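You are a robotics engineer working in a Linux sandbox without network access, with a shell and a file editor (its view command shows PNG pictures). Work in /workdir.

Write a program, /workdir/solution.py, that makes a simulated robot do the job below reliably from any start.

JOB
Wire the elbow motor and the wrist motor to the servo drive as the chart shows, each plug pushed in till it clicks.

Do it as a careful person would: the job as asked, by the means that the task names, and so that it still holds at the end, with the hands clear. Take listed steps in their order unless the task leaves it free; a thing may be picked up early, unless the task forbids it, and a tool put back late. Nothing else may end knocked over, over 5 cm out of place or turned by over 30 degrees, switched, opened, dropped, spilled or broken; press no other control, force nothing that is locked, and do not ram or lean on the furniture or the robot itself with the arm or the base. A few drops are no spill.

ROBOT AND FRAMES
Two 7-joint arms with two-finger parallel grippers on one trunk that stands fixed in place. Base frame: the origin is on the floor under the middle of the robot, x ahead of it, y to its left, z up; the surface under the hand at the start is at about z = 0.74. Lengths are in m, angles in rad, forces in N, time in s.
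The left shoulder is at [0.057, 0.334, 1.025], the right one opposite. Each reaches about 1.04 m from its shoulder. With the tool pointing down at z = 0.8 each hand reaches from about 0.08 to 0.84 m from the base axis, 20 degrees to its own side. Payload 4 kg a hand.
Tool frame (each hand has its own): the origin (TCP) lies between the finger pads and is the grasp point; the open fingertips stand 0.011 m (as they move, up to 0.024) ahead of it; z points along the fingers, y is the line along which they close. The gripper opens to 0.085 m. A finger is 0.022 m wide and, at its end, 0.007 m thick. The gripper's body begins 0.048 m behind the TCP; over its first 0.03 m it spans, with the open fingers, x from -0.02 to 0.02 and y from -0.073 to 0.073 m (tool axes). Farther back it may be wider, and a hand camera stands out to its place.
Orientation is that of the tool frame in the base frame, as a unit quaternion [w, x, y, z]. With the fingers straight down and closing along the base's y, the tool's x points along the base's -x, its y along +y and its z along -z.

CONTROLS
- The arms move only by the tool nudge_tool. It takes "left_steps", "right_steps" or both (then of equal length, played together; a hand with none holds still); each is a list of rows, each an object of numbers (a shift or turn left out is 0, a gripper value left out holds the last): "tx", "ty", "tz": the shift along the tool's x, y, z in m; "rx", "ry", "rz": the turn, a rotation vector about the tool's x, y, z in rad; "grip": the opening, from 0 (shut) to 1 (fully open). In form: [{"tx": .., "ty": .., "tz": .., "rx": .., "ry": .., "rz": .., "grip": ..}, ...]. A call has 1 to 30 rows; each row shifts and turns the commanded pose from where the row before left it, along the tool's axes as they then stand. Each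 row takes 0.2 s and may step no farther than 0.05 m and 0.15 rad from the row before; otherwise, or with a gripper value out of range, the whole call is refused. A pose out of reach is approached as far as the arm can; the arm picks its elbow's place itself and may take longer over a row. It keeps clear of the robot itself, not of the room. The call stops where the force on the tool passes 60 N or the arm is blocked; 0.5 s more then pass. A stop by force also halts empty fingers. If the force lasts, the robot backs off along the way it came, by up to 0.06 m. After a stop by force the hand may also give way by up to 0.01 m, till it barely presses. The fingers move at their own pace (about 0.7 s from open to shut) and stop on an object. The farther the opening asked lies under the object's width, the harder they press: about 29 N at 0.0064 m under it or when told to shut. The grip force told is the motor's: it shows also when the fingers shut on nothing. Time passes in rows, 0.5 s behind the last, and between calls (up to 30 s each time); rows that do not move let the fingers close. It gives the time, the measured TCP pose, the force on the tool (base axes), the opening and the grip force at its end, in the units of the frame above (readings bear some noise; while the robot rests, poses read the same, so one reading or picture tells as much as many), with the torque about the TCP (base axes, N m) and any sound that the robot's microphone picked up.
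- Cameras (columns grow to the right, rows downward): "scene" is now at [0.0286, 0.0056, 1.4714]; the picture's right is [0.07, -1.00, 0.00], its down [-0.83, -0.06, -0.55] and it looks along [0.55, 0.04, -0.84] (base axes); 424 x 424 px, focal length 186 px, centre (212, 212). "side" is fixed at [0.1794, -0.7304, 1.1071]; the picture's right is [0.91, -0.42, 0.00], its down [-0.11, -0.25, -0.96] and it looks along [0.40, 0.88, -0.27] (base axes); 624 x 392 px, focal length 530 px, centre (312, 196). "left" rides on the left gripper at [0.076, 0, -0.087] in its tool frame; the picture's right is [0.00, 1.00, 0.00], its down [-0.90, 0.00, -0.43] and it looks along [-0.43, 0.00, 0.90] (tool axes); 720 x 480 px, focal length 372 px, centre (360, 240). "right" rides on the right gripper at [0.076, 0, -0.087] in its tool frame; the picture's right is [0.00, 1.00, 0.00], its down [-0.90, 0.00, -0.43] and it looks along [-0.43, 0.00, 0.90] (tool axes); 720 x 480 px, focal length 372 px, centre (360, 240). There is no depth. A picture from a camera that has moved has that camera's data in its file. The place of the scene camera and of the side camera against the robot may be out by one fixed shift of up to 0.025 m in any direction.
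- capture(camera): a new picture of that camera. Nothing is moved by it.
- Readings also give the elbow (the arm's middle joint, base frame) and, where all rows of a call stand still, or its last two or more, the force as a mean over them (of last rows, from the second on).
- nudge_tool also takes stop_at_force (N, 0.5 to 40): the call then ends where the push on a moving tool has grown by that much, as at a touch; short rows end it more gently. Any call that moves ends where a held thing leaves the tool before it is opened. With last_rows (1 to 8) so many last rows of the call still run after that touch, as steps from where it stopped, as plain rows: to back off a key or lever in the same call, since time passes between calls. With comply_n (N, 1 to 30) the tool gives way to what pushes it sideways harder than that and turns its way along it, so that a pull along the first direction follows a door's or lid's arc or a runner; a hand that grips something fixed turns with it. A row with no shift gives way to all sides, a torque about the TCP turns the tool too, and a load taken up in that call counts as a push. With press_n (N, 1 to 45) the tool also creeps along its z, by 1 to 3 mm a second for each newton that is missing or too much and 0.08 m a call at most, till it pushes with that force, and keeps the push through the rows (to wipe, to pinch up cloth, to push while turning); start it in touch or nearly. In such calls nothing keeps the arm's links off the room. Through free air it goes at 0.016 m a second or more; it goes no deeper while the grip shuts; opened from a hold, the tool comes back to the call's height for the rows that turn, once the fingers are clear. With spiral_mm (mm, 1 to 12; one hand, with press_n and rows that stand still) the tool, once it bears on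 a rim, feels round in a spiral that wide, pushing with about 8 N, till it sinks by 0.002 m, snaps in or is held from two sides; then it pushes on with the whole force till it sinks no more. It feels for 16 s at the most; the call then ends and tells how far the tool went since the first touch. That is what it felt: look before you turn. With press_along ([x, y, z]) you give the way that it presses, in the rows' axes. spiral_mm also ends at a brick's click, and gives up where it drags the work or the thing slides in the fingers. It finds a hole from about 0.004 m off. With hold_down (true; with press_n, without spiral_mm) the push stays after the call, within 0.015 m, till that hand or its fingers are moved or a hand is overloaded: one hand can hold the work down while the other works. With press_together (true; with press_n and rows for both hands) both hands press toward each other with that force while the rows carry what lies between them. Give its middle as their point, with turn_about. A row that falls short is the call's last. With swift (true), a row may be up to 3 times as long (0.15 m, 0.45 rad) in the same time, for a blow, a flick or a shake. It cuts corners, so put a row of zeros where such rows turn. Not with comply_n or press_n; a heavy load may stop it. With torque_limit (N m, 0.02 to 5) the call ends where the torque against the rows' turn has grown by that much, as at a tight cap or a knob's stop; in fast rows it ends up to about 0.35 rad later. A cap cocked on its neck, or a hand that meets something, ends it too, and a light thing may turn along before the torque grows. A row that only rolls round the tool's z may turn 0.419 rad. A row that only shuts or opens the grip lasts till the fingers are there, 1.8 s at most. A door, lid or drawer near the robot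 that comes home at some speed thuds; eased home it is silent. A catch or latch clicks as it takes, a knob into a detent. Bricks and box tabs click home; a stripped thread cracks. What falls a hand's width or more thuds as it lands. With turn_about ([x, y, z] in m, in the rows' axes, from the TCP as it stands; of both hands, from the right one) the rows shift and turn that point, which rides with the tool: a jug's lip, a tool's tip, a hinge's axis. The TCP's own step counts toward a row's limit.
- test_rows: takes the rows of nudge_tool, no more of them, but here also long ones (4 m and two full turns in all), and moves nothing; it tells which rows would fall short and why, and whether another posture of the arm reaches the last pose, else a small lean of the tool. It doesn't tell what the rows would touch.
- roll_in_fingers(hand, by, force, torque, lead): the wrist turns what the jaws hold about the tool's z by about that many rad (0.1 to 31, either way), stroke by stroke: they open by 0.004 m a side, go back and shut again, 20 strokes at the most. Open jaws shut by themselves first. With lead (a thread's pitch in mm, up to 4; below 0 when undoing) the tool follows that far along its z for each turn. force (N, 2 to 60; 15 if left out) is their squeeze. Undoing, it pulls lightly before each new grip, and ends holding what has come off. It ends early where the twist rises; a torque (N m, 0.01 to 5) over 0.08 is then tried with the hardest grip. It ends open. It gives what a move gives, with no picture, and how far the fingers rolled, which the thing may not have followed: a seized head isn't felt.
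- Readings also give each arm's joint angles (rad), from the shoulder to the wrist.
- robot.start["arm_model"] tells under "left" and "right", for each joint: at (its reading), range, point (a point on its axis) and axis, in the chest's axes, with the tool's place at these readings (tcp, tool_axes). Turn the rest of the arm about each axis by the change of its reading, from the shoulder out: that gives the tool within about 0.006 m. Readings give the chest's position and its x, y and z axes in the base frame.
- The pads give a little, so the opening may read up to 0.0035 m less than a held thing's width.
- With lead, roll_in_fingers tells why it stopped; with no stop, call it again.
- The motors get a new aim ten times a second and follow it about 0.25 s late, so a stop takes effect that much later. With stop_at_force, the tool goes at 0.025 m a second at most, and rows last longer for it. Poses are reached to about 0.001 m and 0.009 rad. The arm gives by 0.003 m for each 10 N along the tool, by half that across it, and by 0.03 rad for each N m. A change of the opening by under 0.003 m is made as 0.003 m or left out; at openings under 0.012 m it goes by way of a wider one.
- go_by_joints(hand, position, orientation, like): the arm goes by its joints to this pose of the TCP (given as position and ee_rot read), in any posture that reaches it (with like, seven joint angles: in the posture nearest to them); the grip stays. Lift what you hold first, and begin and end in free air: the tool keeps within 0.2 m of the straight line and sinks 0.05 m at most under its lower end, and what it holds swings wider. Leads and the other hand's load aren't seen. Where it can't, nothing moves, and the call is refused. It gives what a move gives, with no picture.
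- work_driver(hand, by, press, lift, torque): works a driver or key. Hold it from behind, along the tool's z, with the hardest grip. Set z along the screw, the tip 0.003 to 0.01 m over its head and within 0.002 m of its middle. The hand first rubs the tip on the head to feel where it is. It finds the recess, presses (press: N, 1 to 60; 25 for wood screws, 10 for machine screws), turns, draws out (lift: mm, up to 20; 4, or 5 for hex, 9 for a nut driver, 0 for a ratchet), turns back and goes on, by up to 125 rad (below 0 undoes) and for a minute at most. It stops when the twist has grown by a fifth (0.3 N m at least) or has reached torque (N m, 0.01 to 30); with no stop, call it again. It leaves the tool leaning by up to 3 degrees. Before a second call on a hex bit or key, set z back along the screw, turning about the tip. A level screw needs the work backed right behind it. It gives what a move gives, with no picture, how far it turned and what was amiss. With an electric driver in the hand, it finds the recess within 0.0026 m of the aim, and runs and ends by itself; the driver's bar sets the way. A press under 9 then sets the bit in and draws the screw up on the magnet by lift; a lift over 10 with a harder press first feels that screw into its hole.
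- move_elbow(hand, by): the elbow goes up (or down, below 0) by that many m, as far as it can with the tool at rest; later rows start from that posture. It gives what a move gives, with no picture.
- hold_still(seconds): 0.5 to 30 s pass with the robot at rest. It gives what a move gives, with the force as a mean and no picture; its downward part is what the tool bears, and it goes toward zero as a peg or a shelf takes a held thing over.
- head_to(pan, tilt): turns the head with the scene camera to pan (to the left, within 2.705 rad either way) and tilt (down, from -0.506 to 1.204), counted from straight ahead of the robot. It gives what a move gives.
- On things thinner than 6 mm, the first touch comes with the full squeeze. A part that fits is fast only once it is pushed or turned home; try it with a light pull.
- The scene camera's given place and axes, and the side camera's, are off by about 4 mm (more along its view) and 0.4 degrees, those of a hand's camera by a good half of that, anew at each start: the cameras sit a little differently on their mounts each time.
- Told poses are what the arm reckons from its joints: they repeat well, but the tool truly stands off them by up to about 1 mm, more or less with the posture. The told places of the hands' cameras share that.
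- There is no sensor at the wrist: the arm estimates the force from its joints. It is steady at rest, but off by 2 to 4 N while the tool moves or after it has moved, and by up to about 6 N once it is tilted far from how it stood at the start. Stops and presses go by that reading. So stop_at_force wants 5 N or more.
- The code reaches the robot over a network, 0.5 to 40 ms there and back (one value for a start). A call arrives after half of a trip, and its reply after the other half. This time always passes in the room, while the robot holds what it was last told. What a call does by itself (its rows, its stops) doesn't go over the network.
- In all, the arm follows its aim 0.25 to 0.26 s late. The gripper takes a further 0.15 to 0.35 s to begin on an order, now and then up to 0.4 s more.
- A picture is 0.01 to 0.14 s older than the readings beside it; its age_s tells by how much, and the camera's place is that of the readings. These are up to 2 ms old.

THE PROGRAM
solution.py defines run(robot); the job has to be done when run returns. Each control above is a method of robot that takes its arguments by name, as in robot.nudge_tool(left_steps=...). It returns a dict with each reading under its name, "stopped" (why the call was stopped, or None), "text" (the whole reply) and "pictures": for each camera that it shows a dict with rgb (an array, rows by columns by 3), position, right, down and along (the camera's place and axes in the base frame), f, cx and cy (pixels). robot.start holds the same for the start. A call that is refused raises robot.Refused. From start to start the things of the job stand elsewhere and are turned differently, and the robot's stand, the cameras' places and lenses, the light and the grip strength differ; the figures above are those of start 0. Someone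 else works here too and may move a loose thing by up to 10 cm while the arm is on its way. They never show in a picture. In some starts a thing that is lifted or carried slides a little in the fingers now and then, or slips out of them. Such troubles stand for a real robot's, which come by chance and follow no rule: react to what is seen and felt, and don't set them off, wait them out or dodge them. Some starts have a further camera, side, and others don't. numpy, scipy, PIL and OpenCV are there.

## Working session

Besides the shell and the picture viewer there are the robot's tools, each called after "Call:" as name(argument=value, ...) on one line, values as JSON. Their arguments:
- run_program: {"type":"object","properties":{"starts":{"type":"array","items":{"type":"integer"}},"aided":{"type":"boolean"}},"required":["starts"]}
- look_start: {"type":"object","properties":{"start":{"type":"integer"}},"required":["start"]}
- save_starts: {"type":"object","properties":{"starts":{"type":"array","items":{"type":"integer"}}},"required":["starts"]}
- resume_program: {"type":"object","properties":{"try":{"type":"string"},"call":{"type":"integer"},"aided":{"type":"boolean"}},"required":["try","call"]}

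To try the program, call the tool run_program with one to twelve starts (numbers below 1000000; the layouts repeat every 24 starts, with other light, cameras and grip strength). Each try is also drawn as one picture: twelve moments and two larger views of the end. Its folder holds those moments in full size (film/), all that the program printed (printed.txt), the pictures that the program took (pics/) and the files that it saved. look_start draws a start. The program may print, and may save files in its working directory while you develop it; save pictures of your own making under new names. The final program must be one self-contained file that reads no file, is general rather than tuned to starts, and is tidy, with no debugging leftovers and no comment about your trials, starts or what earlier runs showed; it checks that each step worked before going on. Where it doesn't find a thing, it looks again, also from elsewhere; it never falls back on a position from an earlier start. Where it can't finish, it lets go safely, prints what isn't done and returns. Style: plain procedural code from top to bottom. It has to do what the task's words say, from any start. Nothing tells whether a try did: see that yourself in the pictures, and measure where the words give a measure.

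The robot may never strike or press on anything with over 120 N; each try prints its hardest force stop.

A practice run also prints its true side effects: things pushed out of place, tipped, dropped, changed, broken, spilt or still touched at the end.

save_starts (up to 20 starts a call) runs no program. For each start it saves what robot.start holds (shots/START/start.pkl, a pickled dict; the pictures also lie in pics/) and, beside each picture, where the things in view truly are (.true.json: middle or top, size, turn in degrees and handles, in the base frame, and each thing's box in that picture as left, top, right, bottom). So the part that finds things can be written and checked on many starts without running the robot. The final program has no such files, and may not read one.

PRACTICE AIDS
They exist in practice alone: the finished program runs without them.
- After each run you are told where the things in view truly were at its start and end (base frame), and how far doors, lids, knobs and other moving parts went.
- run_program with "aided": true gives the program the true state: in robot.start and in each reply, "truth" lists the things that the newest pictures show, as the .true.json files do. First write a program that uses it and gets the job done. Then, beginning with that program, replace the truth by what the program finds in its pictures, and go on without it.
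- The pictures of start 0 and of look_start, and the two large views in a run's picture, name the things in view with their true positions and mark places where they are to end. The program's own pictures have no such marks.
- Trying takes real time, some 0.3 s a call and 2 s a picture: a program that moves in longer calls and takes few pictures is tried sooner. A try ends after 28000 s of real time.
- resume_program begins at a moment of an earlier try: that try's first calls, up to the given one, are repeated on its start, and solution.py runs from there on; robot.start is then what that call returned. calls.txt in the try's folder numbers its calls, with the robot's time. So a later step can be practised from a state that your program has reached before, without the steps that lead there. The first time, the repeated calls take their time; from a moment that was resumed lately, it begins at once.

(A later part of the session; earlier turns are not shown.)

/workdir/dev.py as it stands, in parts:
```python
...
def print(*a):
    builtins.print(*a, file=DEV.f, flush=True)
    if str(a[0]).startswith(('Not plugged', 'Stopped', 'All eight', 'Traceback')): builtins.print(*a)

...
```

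Call:
run_program(starts=[109068,109957,110846,111735,112624,113513,114402,115291,116180,117069,117958,118847], aided=false)

```text
start 109068: the program ran to its end; ended at 253 s after 180 calls; force stops 0; side effects: none; picture: runs/014_start109068/film.png
truly, at the start (base frame, m): orange lead middle [0.482, 0.263, 0.744]; orange plug middle [0.558, 0.36, 0.749], turned -77.0 degrees; orange plug middle [0.593, 0.208, 0.749], turned -77.0 degrees; green lead middle [0.43, -0.061, 0.742]; green plug middle [0.533, 0.008, 0.748], turned -95.0 degrees; green plug middle [0.519, -0.147, 0.748], turned -95.0 degrees; orange lead middle [0.539, -0.159, 0.744]; orange plug middle [0.656, -0.1, 0.749], turned -105.0 degrees; orange plug middle [0.616, -0.251, 0.749], turned -105.0 degrees; green lead middle [0.472, -0.355, 0.743]; green plug middle [0.592, -0.321, 0.748], turned -113.0 degrees; green plug middle [0.53, -0.464, 0.748], turned -113.0 degrees
truly, at the end (base frame, m): orange lead middle [0.562, 0.083, 0.778]; orange plug middle [0.658, 0.16, 0.79], turned -90.0 degrees; orange plug middle [0.658, 0.005, 0.79], turned -90.0 degrees; green lead middle [0.569, 0.006, 0.783]; green plug middle [0.658, 0.11, 0.79], turned -90.0 degrees; green plug middle [0.658, -0.095, 0.79], turned -90.0 degrees; orange lead middle [0.569, -0.154, 0.777]; orange plug middle [0.658, -0.045, 0.79], turned -90.0 degrees; orange plug middle [0.658, -0.25, 0.79], turned -90.0 degrees; green lead middle [0.562, -0.221, 0.779]; green plug middle [0.658, -0.145, 0.79], turned -90.0 degrees; green plug middle [0.657, -0.3, 0.791], turned -91.0 degrees
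All eight plugs have clicked home.

start 109957: the program ran to its end; ended at 263 s after 182 calls; force stops 0; side effects: none; picture: runs/014_start109957/film.png
truly, at the start (base frame, m): orange lead middle [0.38, 0.388, 0.741]; orange plug middle [0.496, 0.426, 0.749], turned -110.0 degrees; orange plug middle [0.442, 0.281, 0.749], turned -110.0 degrees; green lead middle [0.38, 0.038, 0.744]; green plug middle [0.469, 0.122, 0.748], turned -86.0 degrees; green plug middle [0.483, -0.032, 0.749], turned -86.0 degrees; orange lead middle [0.437, -0.051, 0.744]; orange plug middle [0.557, -0.021, 0.749], turned -115.0 degrees; orange plug middle [0.492, -0.162, 0.749], turned -115.0 degrees; green lead middle [0.441, -0.368, 0.743]; green plug middle [0.488, -0.253, 0.748], turned -61.0 degrees; green plug middle [0.564, -0.39, 0.748], turned -61.0 degrees
truly, at the end (base frame, m): orange lead middle [0.513, 0.182, 0.776]; orange plug middle [0.608, 0.26, 0.791], turned -89.0 degrees; orange plug middle [0.608, 0.105, 0.791], turned -90.0 degrees; green lead middle [0.519, 0.109, 0.777]; green plug middle [0.608, 0.21, 0.791], turned -89.0 degrees; green plug middle [0.607, 0.006, 0.789], turned -92.0 degrees; orange lead middle [0.52, -0.048, 0.778]; orange plug middle [0.608, 0.055, 0.791], turned -90.0 degrees; orange plug middle [0.608, -0.15, 0.791], turned -90.0 degrees; green lead middle [0.512, -0.121, 0.78]; green plug middle [0.608, -0.045, 0.79], turned -90.0 degrees; green plug middle [0.608, -0.2, 0.79], turned -90.0 degrees
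All eight plugs have clicked home.

start 110846: the program ran to its end; ended at 270 s after 194 calls; force stops 0; side effects: none; picture: runs/014_start110846/film.png
truly, at the start (base frame, m): orange lead middle [0.549, 0.44, 0.744]; orange plug middle [0.672, 0.443, 0.749], turned -127.0 degrees; orange plug middle [0.578, 0.319, 0.749], turned -127.0 degrees; green lead middle [0.48, 0.153, 0.743]; green plug middle [0.588, 0.214, 0.748], turned -100.0 degrees; green plug middle [0.562, 0.06, 0.748], turned -100.0 degrees; orange lead middle [0.513, -0.087, 0.744]; orange plug middle [0.607, -0.007, 0.749], turned -88.0 degrees; orange plug middle [0.611, -0.163, 0.749], turned -88.0 degrees; green lead middle [0.53, -0.33, 0.743]; green plug middle [0.585, -0.219, 0.748], turned -65.0 degrees; green plug middle [0.65, -0.361, 0.748], turned -65.0 degrees
truly, at the end (base frame, m): orange lead middle [0.562, 0.182, 0.781]; orange plug middle [0.658, 0.26, 0.79], turned -89.0 degrees; orange plug middle [0.658, 0.105, 0.791], turned -90.0 degrees; green lead middle [0.569, 0.106, 0.781]; green plug middle [0.658, 0.21, 0.79], turned -89.0 degrees; green plug middle [0.658, 0.005, 0.79], turned -90.0 degrees; orange lead middle [0.57, -0.046, 0.778]; orange plug middle [0.658, 0.055, 0.791], turned -90.0 degrees; orange plug middle [0.658, -0.15, 0.79], turned -91.0 degrees; green lead middle [0.562, -0.121, 0.779]; green plug middle [0.658, -0.045, 0.79], turned -90.0 degrees; green plug middle [0.658, -0.2, 0.79], turned -90.0 degrees
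All eight plugs have clicked home.

start 111735: the program ran to its end; ended at 298 s after 195 calls; force stops 0; side effects: none; picture: runs/014_start111735/film.png
truly, at the start (base frame, m): orange lead middle [0.408, 0.196, 0.744]; orange plug middle [0.506, 0.272, 0.749], turned -91.0 degrees; orange plug middle [0.503, 0.116, 0.749], turned -91.0 degrees; green lead middle [0.407, -0.052, 0.743]; green plug middle [0.481, 0.046, 0.748], turned -75.0 degrees; green plug middle [0.519, -0.105, 0.748], turned -77.0 degrees; orange lead middle [0.424, -0.154, 0.745]; orange plug middle [0.485, -0.051, 0.749], turned -72.0 degrees; orange plug middle [0.545, -0.195, 0.749], turned -73.0 degrees; green lead middle [0.395, -0.349, 0.743]; green plug middle [0.499, -0.283, 0.748], turned -96.0 degrees; green plug middle [0.482, -0.437, 0.748], turned -96.0 degrees
truly, at the end (base frame, m): orange lead middle [0.512, 0.032, 0.78]; orange plug middle [0.608, 0.11, 0.791], turned -90.0 degrees; orange plug middle [0.608, -0.045, 0.79], turned -90.0 degrees; green lead middle [0.523, -0.043, 0.769]; green plug middle [0.608, 0.06, 0.79], turned -90.0 degrees; green plug middle [0.608, -0.145, 0.79], turned -90.0 degrees; orange lead middle [0.521, -0.195, 0.778]; orange plug middle [0.608, -0.095, 0.79], turned -90.0 degrees; orange plug middle [0.608, -0.3, 0.79], turned -91.0 degrees; green lead middle [0.512, -0.274, 0.78]; green plug middle [0.608, -0.195, 0.79], turned -90.0 degrees; green plug middle [0.608, -0.35, 0.79], turned -89.0 degrees
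All eight plugs have clicked home.

start 112624: the program ran to its end; ended at 239 s after 182 calls; force stops 0; side effects: none; picture: runs/014_start112624/film.png
truly, at the start (base frame, m): orange lead middle [0.362, 0.283, 0.745]; orange plug middle [0.477, 0.329, 0.749], turned -107.0 degrees; orange plug middle [0.431, 0.18, 0.75], turned -107.0 degrees; green lead middle [0.406, 0.155, 0.743]; green plug middle [0.492, 0.244, 0.748], turned -83.0 degrees; green plug middle [0.512, 0.089, 0.748], turned -83.0 degrees; orange lead middle [0.401, -0.119, 0.744]; orange plug middle [0.463, -0.012, 0.749], turned -69.0 degrees; orange plug middle [0.519, -0.158, 0.749], turned -69.0 degrees; green lead middle [0.431, -0.358, 0.743]; green plug middle [0.491, -0.249, 0.748], turned -68.0 degrees; green plug middle [0.549, -0.394, 0.748], turned -68.0 degrees; wiring chart middle [0.858, -0.077, 0.873], turned -99.0 degrees
truly, at the end (base frame, m): orange lead middle [0.462, 0.183, 0.779]; orange plug middle [0.558, 0.26, 0.79], turned -90.0 degrees; orange plug middle [0.558, 0.105, 0.79], turned -90.0 degrees; green lead middle [0.47, 0.106, 0.774]; green plug middle [0.558, 0.21, 0.79], turned -89.0 degrees; green plug middle [0.558, 0.005, 0.79], turned -90.0 degrees; orange lead middle [0.47, -0.047, 0.777]; orange plug middle [0.558, 0.055, 0.79], turned -90.0 degrees; orange plug middle [0.558, -0.15, 0.791], turned -91.0 degrees; green lead middle [0.462, -0.122, 0.779]; green plug middle [0.558, -0.045, 0.79], turned -90.0 degrees; green plug middle [0.558, -0.2, 0.79], turned -89.0 degrees
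All eight plugs have clicked home.

start 113513: the program ran to its end; ended at 313 s after 218 calls; force stops 0; side effects: none; picture: runs/014_start113513/film.png
truly, at the start (base frame, m): orange lead middle [0.413, 0.192, 0.745]; orange plug middle [0.505, 0.267, 0.749], turned -89.0 degrees; orange plug middle [0.516, 0.121, 0.749], turned -88.0 degrees; green lead middle [0.438, 0.084, 0.743]; green plug middle [0.541, 0.153, 0.748], turned -93.0 degrees; green plug middle [0.528, 0.003, 0.748], turned -92.0 degrees; orange lead middle [0.449, -0.062, 0.744]; orange plug middle [0.572, -0.05, 0.749], turned -123.0 degrees; orange plug middle [0.486, -0.181, 0.749], turned -123.0 degrees; green lead middle [0.465, -0.286, 0.743]; green plug middle [0.569, -0.219, 0.748], turned -96.0 degrees; green plug middle [0.552, -0.374, 0.748], turned -96.0 degrees
truly, at the end (base frame, m): orange lead middle [0.512, 0.134, 0.778]; orange plug middle [0.608, 0.21, 0.79], turned -90.0 degrees; orange plug middle [0.608, 0.055, 0.79], turned -90.0 degrees; green lead middle [0.519, 0.056, 0.782]; green plug middle [0.608, 0.16, 0.79], turned -90.0 degrees; green plug middle [0.608, -0.045, 0.79], turned -90.0 degrees; orange lead middle [0.52, -0.097, 0.78]; orange plug middle [0.608, 0.005, 0.79], turned -90.0 degrees; orange plug middle [0.608, -0.2, 0.79], turned -90.0 degrees; green lead middle [0.513, -0.171, 0.776]; green plug middle [0.608, -0.095, 0.79], turned -90.0 degrees; green plug middle [0.608, -0.25, 0.79], turned -90.0 degrees
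All eight plugs have clicked home.

start 114402: the program ran to its end; ended at 240 s after 186 calls; force stops 0; side effects: none; picture: runs/014_start114402/film.png
truly, at the start (base frame, m): orange lead middle [0.341, 0.282, 0.744]; orange plug middle [0.464, 0.299, 0.749], turned -121.0 degrees; orange plug middle [0.383, 0.165, 0.749], turned -121.0 degrees; green lead middle [0.336, -0.063, 0.745]; green plug middle [0.433, 0.014, 0.748], turned -90.0 degrees; green plug middle [0.432, -0.142, 0.748], turned -91.0 degrees; orange lead middle [0.356, -0.135, 0.744]; orange plug middle [0.472, -0.093, 0.749], turned -109.0 degrees; orange plug middle [0.421, -0.241, 0.749], turned -109.0 degrees; green lead middle [0.442, -0.465, 0.743]; green plug middle [0.482, -0.348, 0.748], turned -58.0 degrees; green plug middle [0.565, -0.48, 0.748], turned -58.0 degrees; wiring chart middle [0.789, -0.089, 0.873], turned -97.0 degrees
truly, at the end (base frame, m): orange lead middle [0.412, 0.082, 0.778]; orange plug middle [0.508, 0.16, 0.79], turned -89.0 degrees; orange plug middle [0.508, 0.005, 0.79], turned -90.0 degrees; green lead middle [0.42, 0.006, 0.778]; green plug middle [0.508, 0.11, 0.79], turned -90.0 degrees; green plug middle [0.508, -0.095, 0.79], turned -90.0 degrees; orange lead middle [0.421, -0.147, 0.776]; orange plug middle [0.508, -0.045, 0.79], turned -90.0 degrees; orange plug middle [0.508, -0.25, 0.79], turned -90.0 degrees; green lead middle [0.412, -0.221, 0.777]; green plug middle [0.508, -0.145, 0.79], turned -90.0 degrees; green plug middle [0.508, -0.3, 0.79], turned -90.0 degrees
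All eight plugs have clicked home.

start 115291: the program ran to its end; ended at 310 s after 223 calls; force stops 0; side effects: none; picture: runs/014_start115291/film.png
truly, at the start (base frame, m): orange lead middle [0.386, 0.257, 0.744]; orange plug middle [0.477, 0.341, 0.749], turned -86.0 degrees; orange plug middle [0.487, 0.185, 0.749], turned -86.0 degrees; green lead middle [0.414, -0.028, 0.743]; green plug middle [0.484, 0.073, 0.748], turned -73.0 degrees; green plug middle [0.528, -0.076, 0.748], turned -74.0 degrees; orange lead middle [0.388, -0.079, 0.745]; orange plug middle [0.491, -0.011, 0.749], turned -93.0 degrees; orange plug middle [0.478, -0.16, 0.749], turned -93.0 degrees; green lead middle [0.529, -0.414, 0.743]; green plug middle [0.649, -0.381, 0.748], turned -114.0 degrees; green plug middle [0.587, -0.524, 0.748], turned -114.0 degrees
truly, at the end (base frame, m): orange lead middle [0.462, 0.082, 0.778]; orange plug middle [0.558, 0.16, 0.79], turned -90.0 degrees; orange plug middle [0.558, 0.005, 0.79], turned -90.0 degrees; green lead middle [0.47, 0.008, 0.777]; green plug middle [0.558, 0.11, 0.79], turned -90.0 degrees; green plug middle [0.558, -0.095, 0.79], turned -90.0 degrees; orange lead middle [0.47, -0.146, 0.779]; orange plug middle [0.558, -0.045, 0.79], turned -90.0 degrees; orange plug middle [0.558, -0.25, 0.79], turned -90.0 degrees; green lead middle [0.462, -0.222, 0.779]; green plug middle [0.558, -0.145, 0.79], turned -90.0 degrees; green plug middle [0.558, -0.3, 0.79], turned -89.0 degrees
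All eight plugs have clicked home.

start 116180: the program ran to its end; ended at 269 s after 194 calls; force stops 0; side effects: none; picture: runs/014_start116180/film.png
truly, at the start (base frame, m): orange lead middle [0.413, 0.338, 0.744]; orange plug middle [0.505, 0.42, 0.749], turned -87.0 degrees; orange plug middle [0.512, 0.264, 0.749], turned -87.0 degrees; green lead middle [0.396, -0.106, 0.745]; green plug middle [0.431, 0.012, 0.748], turned -55.0 degrees; green plug middle [0.521, -0.115, 0.748], turned -57.0 degrees; orange lead middle [0.418, -0.132, 0.744]; orange plug middle [0.502, -0.041, 0.749], turned -82.0 degrees; orange plug middle [0.523, -0.195, 0.749], turned -82.0 degrees; green lead middle [0.321, -0.208, 0.744]; green plug middle [0.42, -0.137, 0.749], turned -94.0 degrees; green plug middle [0.415, -0.29, 0.748], turned -94.0 degrees
truly, at the end (base frame, m): orange lead middle [0.462, 0.132, 0.779]; orange plug middle [0.558, 0.21, 0.79], turned -90.0 degrees; orange plug middle [0.558, 0.055, 0.79], turned -90.0 degrees; green lead middle [0.47, 0.056, 0.778]; green plug middle [0.558, 0.16, 0.79], turned -89.0 degrees; green plug middle [0.558, -0.045, 0.79], turned -90.0 degrees; orange lead middle [0.47, -0.096, 0.777]; orange plug middle [0.558, 0.005, 0.79], turned -90.0 degrees; orange plug middle [0.558, -0.2, 0.79], turned -91.0 degrees; green lead middle [0.462, -0.171, 0.778]; green plug middle [0.558, -0.095, 0.79], turned -90.0 degrees; green plug middle [0.558, -0.25, 0.79], turned -90.0 degrees
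All eight plugs have clicked home.

start 117069: the program ran to its end; ended at 254 s after 186 calls; force stops 0; side effects: none; picture: runs/014_start117069/film.png
truly, at the start (base frame, m): orange lead middle [0.435, 0.275, 0.746]; orange plug middle [0.532, 0.351, 0.749], turned -89.0 degrees; orange plug middle [0.532, 0.195, 0.749], turned -93.0 degrees; green lead middle [0.442, 0.187, 0.745]; green plug middle [0.554, 0.246, 0.748], turned -99.0 degrees; green plug middle [0.523, 0.102, 0.748], turned -95.0 degrees; orange lead middle [0.471, 0.076, 0.744]; orange plug middle [0.566, 0.154, 0.749], turned -89.0 degrees; orange plug middle [0.568, -0.002, 0.749], turned -91.0 degrees; green lead middle [0.413, -0.205, 0.743]; green plug middle [0.514, -0.133, 0.748], turned -93.0 degrees; green plug middle [0.505, -0.288, 0.748], turned -93.0 degrees
truly, at the end (base frame, m): orange lead middle [0.512, 0.233, 0.78]; orange plug middle [0.608, 0.31, 0.79], turned -90.0 degrees; orange plug middle [0.608, 0.155, 0.79], turned -90.0 degrees; green lead middle [0.519, 0.157, 0.779]; green plug middle [0.608, 0.26, 0.79], turned -89.0 degrees; green plug middle [0.608, 0.055, 0.79], turned -90.0 degrees; orange lead middle [0.521, 0.003, 0.775]; orange plug middle [0.608, 0.105, 0.79], turned -90.0 degrees; orange plug middle [0.608, -0.1, 0.79], turned -90.0 degrees; green lead middle [0.512, -0.071, 0.778]; green plug middle [0.608, 0.005, 0.79], turned -90.0 degrees; green plug middle [0.608, -0.15, 0.79], turned -90.0 degrees
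All eight plugs have clicked home.

start 117958: the program ran to its end; ended at 254 s after 189 calls; force stops 0; side effects: none; picture: runs/014_start117958/film.png
truly, at the start (base frame, m): orange lead middle [0.363, 0.343, 0.744]; orange plug middle [0.486, 0.357, 0.749], turned -123.0 degrees; orange plug middle [0.402, 0.225, 0.749], turned -123.0 degrees; green lead middle [0.322, -0.056, 0.745]; green plug middle [0.397, 0.047, 0.748], turned -73.0 degrees; green plug middle [0.431, -0.107, 0.748], turned -73.0 degrees; orange lead middle [0.369, -0.086, 0.744]; orange plug middle [0.486, -0.047, 0.749], turned -111.0 degrees; orange plug middle [0.431, -0.193, 0.749], turned -110.0 degrees; green lead middle [0.403, -0.343, 0.743]; green plug middle [0.478, -0.245, 0.748], turned -76.0 degrees; green plug middle [0.516, -0.396, 0.748], turned -76.0 degrees
truly, at the end (base frame, m): orange lead middle [0.412, 0.133, 0.777]; orange plug middle [0.508, 0.21, 0.79], turned -90.0 degrees; orange plug middle [0.508, 0.055, 0.791], turned -91.0 degrees; green lead middle [0.419, 0.056, 0.783]; green plug middle [0.508, 0.16, 0.791], turned -89.0 degrees; green plug middle [0.508, -0.045, 0.79], turned -90.0 degrees; orange lead middle [0.42, -0.097, 0.778]; orange plug middle [0.508, 0.005, 0.79], turned -89.0 degrees; orange plug middle [0.508, -0.199, 0.79], turned -90.0 degrees; green lead middle [0.412, -0.171, 0.777]; green plug middle [0.508, -0.095, 0.79], turned -90.0 degrees; green plug middle [0.508, -0.25, 0.789], turned -90.0 degrees
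All eight plugs have clicked home.

start 118847: the program ran to its end; ended at 283 s after 207 calls; force stops 0; side effects: none; picture: runs/014_start118847/film.png
truly, at the start (base frame, m): orange lead middle [0.425, 0.391, 0.744]; orange plug middle [0.515, 0.475, 0.749], turned -86.0 degrees; orange plug middle [0.526, 0.32, 0.749], turned -86.0 degrees; green lead middle [0.357, 0.131, 0.743]; green plug middle [0.432, 0.229, 0.748], turned -76.0 degrees; green plug middle [0.469, 0.078, 0.748], turned -76.0 degrees; orange lead middle [0.328, -0.091, 0.744]; orange plug middle [0.407, 0.004, 0.749], turned -79.0 degrees; orange plug middle [0.437, -0.149, 0.749], turned -79.0 degrees; green lead middle [0.27, -0.275, 0.741]; green plug middle [0.347, -0.178, 0.748], turned -77.0 degrees; green plug middle [0.381, -0.329, 0.748], turned -77.0 degrees
truly, at the end (base frame, m): orange lead middle [0.412, 0.182, 0.779]; orange plug middle [0.508, 0.26, 0.791], turned -89.0 degrees; orange plug middle [0.508, 0.105, 0.79], turned -90.0 degrees; green lead middle [0.42, 0.107, 0.777]; green plug middle [0.508, 0.21, 0.79], turned -90.0 degrees; green plug middle [0.508, 0.005, 0.79], turned -90.0 degrees; orange lead middle [0.42, -0.046, 0.779]; orange plug middle [0.508, 0.055, 0.79], turned -90.0 degrees; orange plug middle [0.508, -0.15, 0.791], turned -91.0 degrees; green lead middle [0.412, -0.121, 0.779]; green plug middle [0.508, -0.045, 0.79], turned -90.0 degrees; green plug middle [0.508, -0.2, 0.79], turned -91.0 degrees
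All eight plugs have clicked home.
```

```bash
cd /workdir; head -c 400 runs/014_start109957/calls.txt; ls runs/014_start109957/pics | head -12 | tr '\n' ' '; echo; python3 - <<'EOF'
import glob,json,os
for d in sorted(glob.glob('/workdir/runs/01[34]_*'),key=lambda d:int(d.split('start')[1])):
    fs=sorted([f for f in glob.glob(d+'/pics/*.json') if 'true' not in f and not os.path.basename(f).startswith('000')],key=lambda f:int(os.path.basename(f).split('_')[0]))
    s=''
    for f in fs:
        j=json.load(open(f)); z=(j.get('position') or j.get('camera',{}).get('position'))[2]
        s+='O' if z>1.1 else 'c'
    rounds=s.split('OO')[2:-1]
    print(d.split('start')[1],'close looks per round:',' '.join(str(len(r)) for r in rounds),'| picks',sum(map(bool,rounds)),'| swings',open(d+'/calls.txt').read().count('go_by'))
EOF
```

```text
1 2.3 s nudge_tool
2 2.3 s capture
3 2.4 s capture
4 3.6 s nudge_tool
5 3.6 s capture
6 3.7 s capture
7 5.8 s test_rows
8 8.7 s nudge_tool
9 8.8 s capture
10 9.6 s nudge_tool
11 12.5 s nudge_tool
12 13.7 s nudge_tool
13 14.4 s nudge_tool
14 17.4 s nudge_tool
15 27.1 s nudge_tool
16 28.6 s nudge_tool
17 28.6 s capture
18 28.8 s test_rows
19 29.6 s nudge_tool
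20 30.5 s nudge_tool
21 31.4 s nudge_too000_left.json 000_left.png 000_right.json 000_right.png 000_scene.json 000_scene.png 000_side.json 000_side.png 002_left.json 002_left.png 003_right.json 003_right.png 
98400 close looks per round: 2 2 2 2 2 0 2 3 2 | picks 8 | swings 0
99289 close looks per round: 2 2 2 2 2 2 2 2 | picks 8 | swings 0
100178 close looks per round: 0 2 2 2 2 2 2 2 2 | picks 8 | swings 0
101067 close looks per round: 2 2 2 2 2 2 2 2 | picks 8 | swings 0
101956 close looks per round: 2 2 2 2 2 3 2 2 | picks 8 | swings 0
102845 close looks per round: 2 1 2 2 2 0 2 2 2 2 | picks 9 | swings 0
103734 close looks per round: 2 0 3 2 2 2 2 2 2 | picks 8 | swings 0
104623 close looks per round: 0 2 2 2 2 2 2 2 2 | picks 8 | swings 0
105512 close looks per round: 2 2 2 2 2 2 2 2 | picks 8 | swings 0
106401 close looks per round: 2 2 2 2 2 0 2 2 2 | picks 8 | swings 0
107290 close looks per round: 0 2 2 2 2 2 2 2 2 | picks 8 | swings 0
108179 close looks per round: 2 2 3 2 2 2 2 2 | picks 8 | swings 0
109068 close looks per round: 2 2 2 2 2 2 2 2 | picks 8 | swings 0
109957 close looks per round: 2 2 2 2 2 2 2 2 | picks 8 | swings 0
110846 close looks per round: 2 2 2 0 2 2 2 2 2 | picks 8 | swings 0
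111735 close looks per round: 2 2 2 2 2 2 2 0 2 | picks 8 | swings 1
112624 close looks per round: 2 2 2 2 2 2 2 2 | picks 8 | swings 0
113513 close looks per round: 2 2 2 2 0 2 0 2 0 2 2 | picks 8 | swings 0
114402 close looks per round: 2 2 3 2 2 2 2 2 | picks 8 | swings 0
115291 close looks per round: 1 2 2 3 2 2 2 0 0 2 2 | picks 9 | swings 0
116180 close looks per round: 2 2 2 0 2 2 2 2 2 | picks 8 | swings 0
117069 close looks per round: 2 2 2 2 2 2 2 3 | picks 8 | swings 1
117958 close looks per round: 2 2 2 2 3 2 2 2 | picks 8 | swings 0
118847 close looks per round: 0 2 0 2 2 2 2 2 2 2 | picks 8 | swings 0
```

View /workdir/runs/014_start109957/film.png

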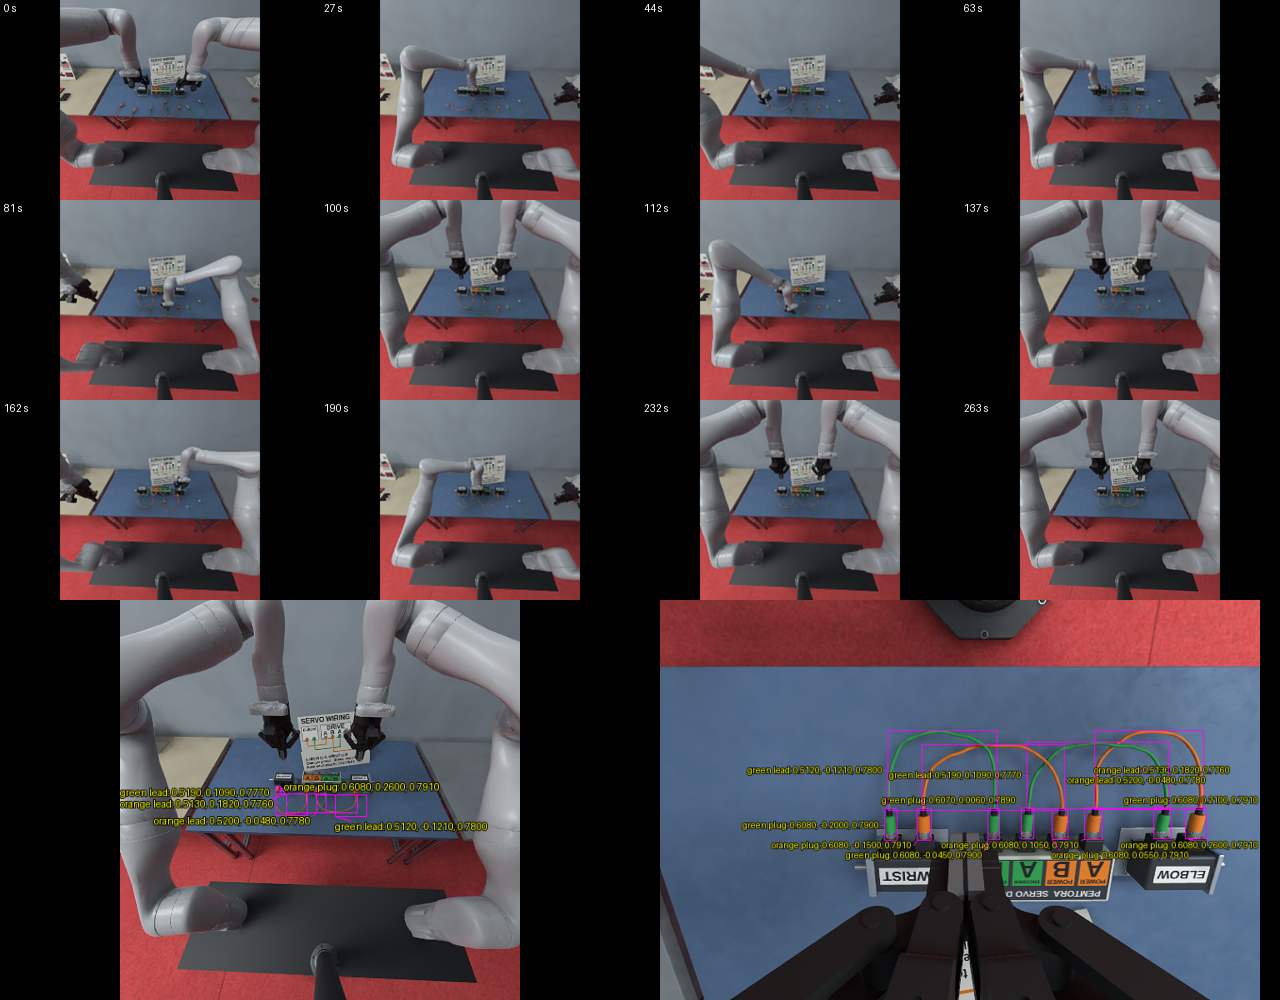

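```bash
cd /workdir; sed -n 26,44p runs/013_start102845/calls.txt | tr '\n' ';'; echo; sed -n 5,22p runs/014_start115291/calls.txt | tr '\n' ';'; echo; ls runs/013_start102845/pics/*.png | sed -n 9,16p | xargs -n1 basename | tr '\n' ' '; ls runs/014_start115291/pics/*.png | sed -n 5,13p | xargs -n1 basename | tr '\n' ' '; python3 - <<'EOF'
import glob,json,os,cv2,numpy as np
rows=[]
for d,k in (('runs/013_start102845',1),('runs/014_start115291',0)):
    fs=sorted([f for f in glob.glob(d+'/pics/*.json') if 'true' not in f and not os.path.basename(f).startswith('000')],key=lambda f:int(os.path.basename(f).split('_')[0]))
    z=[json.load(open(f))['position'][2] for f in fs]
    i=[i for i in range(1,len(fs)-1) if z[i]<1.1 and z[i-1]>1.1 and z[i+1]>1.1][0]
    hand=fs[i].split('_')[-1]
    pick=[[f for f in fs[i-2:i] if f.endswith(hand)][0],fs[i],[f for f in fs[i+1:i+3] if f.endswith(hand)][0]]
    print([os.path.basename(f) for f in pick])
    rows.append(np.hstack([cv2.resize(cv2.imread(f[:-5]+'.png')[::-1,::-1],None,fx=.7,fy=.7,interpolation=cv2.INTER_AREA) for f in pick]))
cv2.imwrite('v/a.jpg',np.vstack(rows))
EOF
```

```text
26 32.9 s nudge_tool;27 32.9 s capture;28 32.9 s capture;29 35.0 s test_rows;30 38.2 s nudge_tool;31 38.2 s capture;32 39.7 s nudge_tool;33 42.6 s nudge_tool;34 43.7 s nudge_tool;35 44.4 s nudge_tool;36 47.5 s nudge_tool;37 48.6 s nudge_tool;38 49.7 s nudge_tool;39 52.0 s nudge_tool;40 52.0 s capture;41 52.0 s capture;42 54.1 s test_rows;43 56.3 s nudge_tool;44 56.3 s capture;
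5 3.3 s capture;6 3.3 s capture;7 5.6 s test_rows;8 9.3 s nudge_tool;9 9.3 s capture;10 10.1 s nudge_tool;11 13.0 s nudge_tool;12 14.3 s nudge_tool;13 15.0 s nudge_tool;14 17.6 s nudge_tool;15 18.9 s nudge_tool;16 20.3 s nudge_tool;17 23.5 s nudge_tool;18 23.5 s capture;19 23.6 s capture;20 25.8 s test_rows;21 28.1 s nudge_tool;22 28.1 s capture;
010_left.png 020_left.png 032_left.png 033_right.png 037_right.png 048_left.png 049_right.png 053_right.png 002_left.png 003_right.png 005_left.png 006_right.png 010_right.png 021_left.png 022_right.png 026_left.png 036_left.png ['033_right.json', '037_right.json', '049_right.json']
['006_right.json', '010_right.json', '022_right.json']
```

View /workdir/v/a.jpg

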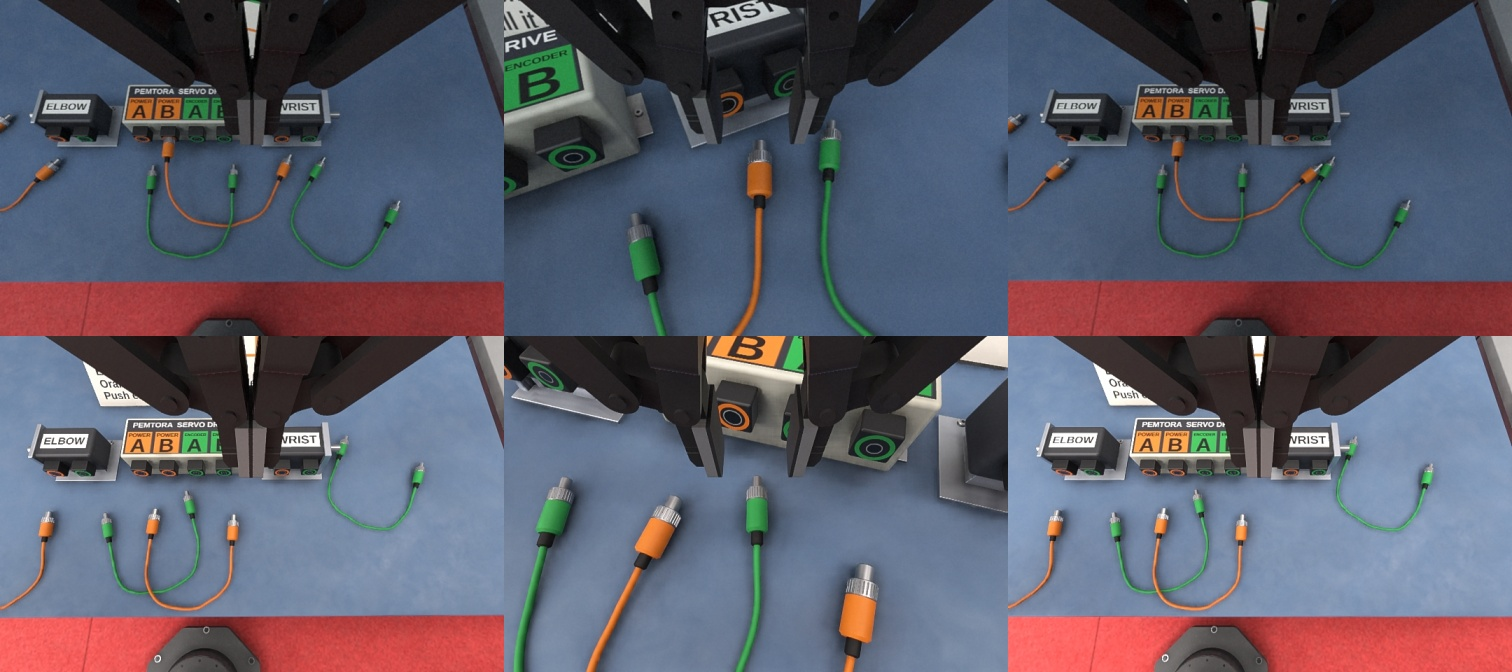

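```bash
cd /workdir && md5sum solution.py && wc -l solution.py && python3 -m py_compile solution.py && echo compiles && grep -nE "open\(|pickle|imread|imwrite|np\.load|np\.save|truth|start0|DEBUG|dbg" solution.py; echo "grep rc=$?"; sed -n 1,60p solution.py; ls
```

```text
4ca89a0d1ea252cf16f09bb663adfbe3  solution.py
1060 solution.py
compiles
grep rc=1
"""Wire the elbow motor and the wrist motor to the servo drive with four loose leads.

The hand cameras find the row of sockets. Then, round by round, they survey the plugs and cords from above,
and one hand either plugs in the plug that is best placed or pulls a hemmed-in one into the open by its cord.
A plug counts as home once its click has been heard and the latest survey shows it in its socket.
"""
import itertools
from types import SimpleNamespace

import cv2
import numpy as np
from scipy.optimize import least_squares
from scipy.spatial.transform import Rotation

HANDS = ('left', 'right')
SIDE = {'left': 1, 'right': -1}
UP = np.array([0.0, 0.0, 1.0])
TABLE = 0.74
MOST_ROUNDS = 32

# The sockets in their row, from left to right, and the pairs that the chart joins: ELBOW to A, WRIST to B.
SOCKET_NAME = ['ELBOW power', 'ELBOW encoder', 'drive POWER A', 'drive POWER B',
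               'drive ENCODER A', 'drive ENCODER B', 'WRIST power', 'WRIST encoder']
SOCKET_COLOUR = ['orange', 'green', 'orange', 'orange', 'green', 'green', 'orange', 'green']
SOCKET_Y = np.array([0.230, 0.180, 0.075, 0.025, -0.025, -0.075, -0.180, -0.230])
CHART = [(0, 2), (1, 4), (3, 6), (5, 7)]
SOCKET_HEIGHT = 0.050
RING_INNER, RING_OUTER = 0.0093, 0.0126

# A plug along its axis, counted from the middle of its coloured body.
BODY_RADIUS = {'orange': 0.0095, 'green': 0.008}
COLLAR_RADIUS = {'orange': 0.00985, 'green': 0.00835}
NOSE_RADIUS = {'orange': 0.005, 'green': 0.0035}
BOOT_END, BODY_REAR, BODY_FRONT, COLLAR_FRONT, NOSE_TIP = -0.0225, -0.0125, 0.0125, 0.023, 0.0355
BOOT_RADIUS, CHAMFER, CORD_RADIUS, CORD_LENGTH = 0.0045, 0.0021, 0.00225, 0.32

# The gripper: its full opening, and how far the nearly shut fingertips stand ahead of the TCP.
FULL_OPENING, FINGER_TIP = 0.085, 0.0237
TUG_OPENING = 0.022

# Joint angles with the elbow out to the side, at which each wrist can turn far outward.
POSTURE = [-0.3, 0.45, -0.9, 1.45, 0.35, 1.45, 2.5]

# Edges of an open finger's pad, in tool axes: from, to, and the way in which it gets darker.
PAD_EDGES = [((0.011, 0.0440, -0.024), (0.011, 0.0440, 0.004), (0, -1, 0)),
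             ((0.011, 0.0492, -0.024), (0.011, 0.0492, -0.004), (0, 1, 0)),
             ((0.011, 0.0450, -0.0265), (0.011, 0.0482, -0.0265), (0, 0, -1)),
             ((-0.011, 0.0427, -0.012), (-0.011, 0.0427, 0.004), (0, 1, 0)),
             ((0.007, 0.0425, 0.0105), (-0.007, 0.0425, 0.0105), (0, 1, 0))]


# ---------------------------------------------------------------- geometry and pictures

def unit(v):
    return v / np.maximum(np.linalg.norm(v, axis=-1, keepdims=True), 1e-12)


def wrap(angle):
    return (angle + np.pi) % (2 * np.pi) - np.pi

__pycache__
base.py
crop.py
dev.py
ed.py
held.pkl
held_out.pkl
lib.py
meas.py
mk.sh
mont.py
mont2.py
pics
rows.json
runs
shots
sm.py
solution.py
src
src_v1
src_v2
src_v3
src_v4
start0
t1.py
t10.py
t11.py
t12.py
t13.py
t14.py
t15.py
t16.py
t17.py
t18.py
t19.py
t2.py
t20.py
t3.py
t4.py
t5.py
t6.py
t7.py
t8.py
t9.py
tile.py
v
vis0.py
```

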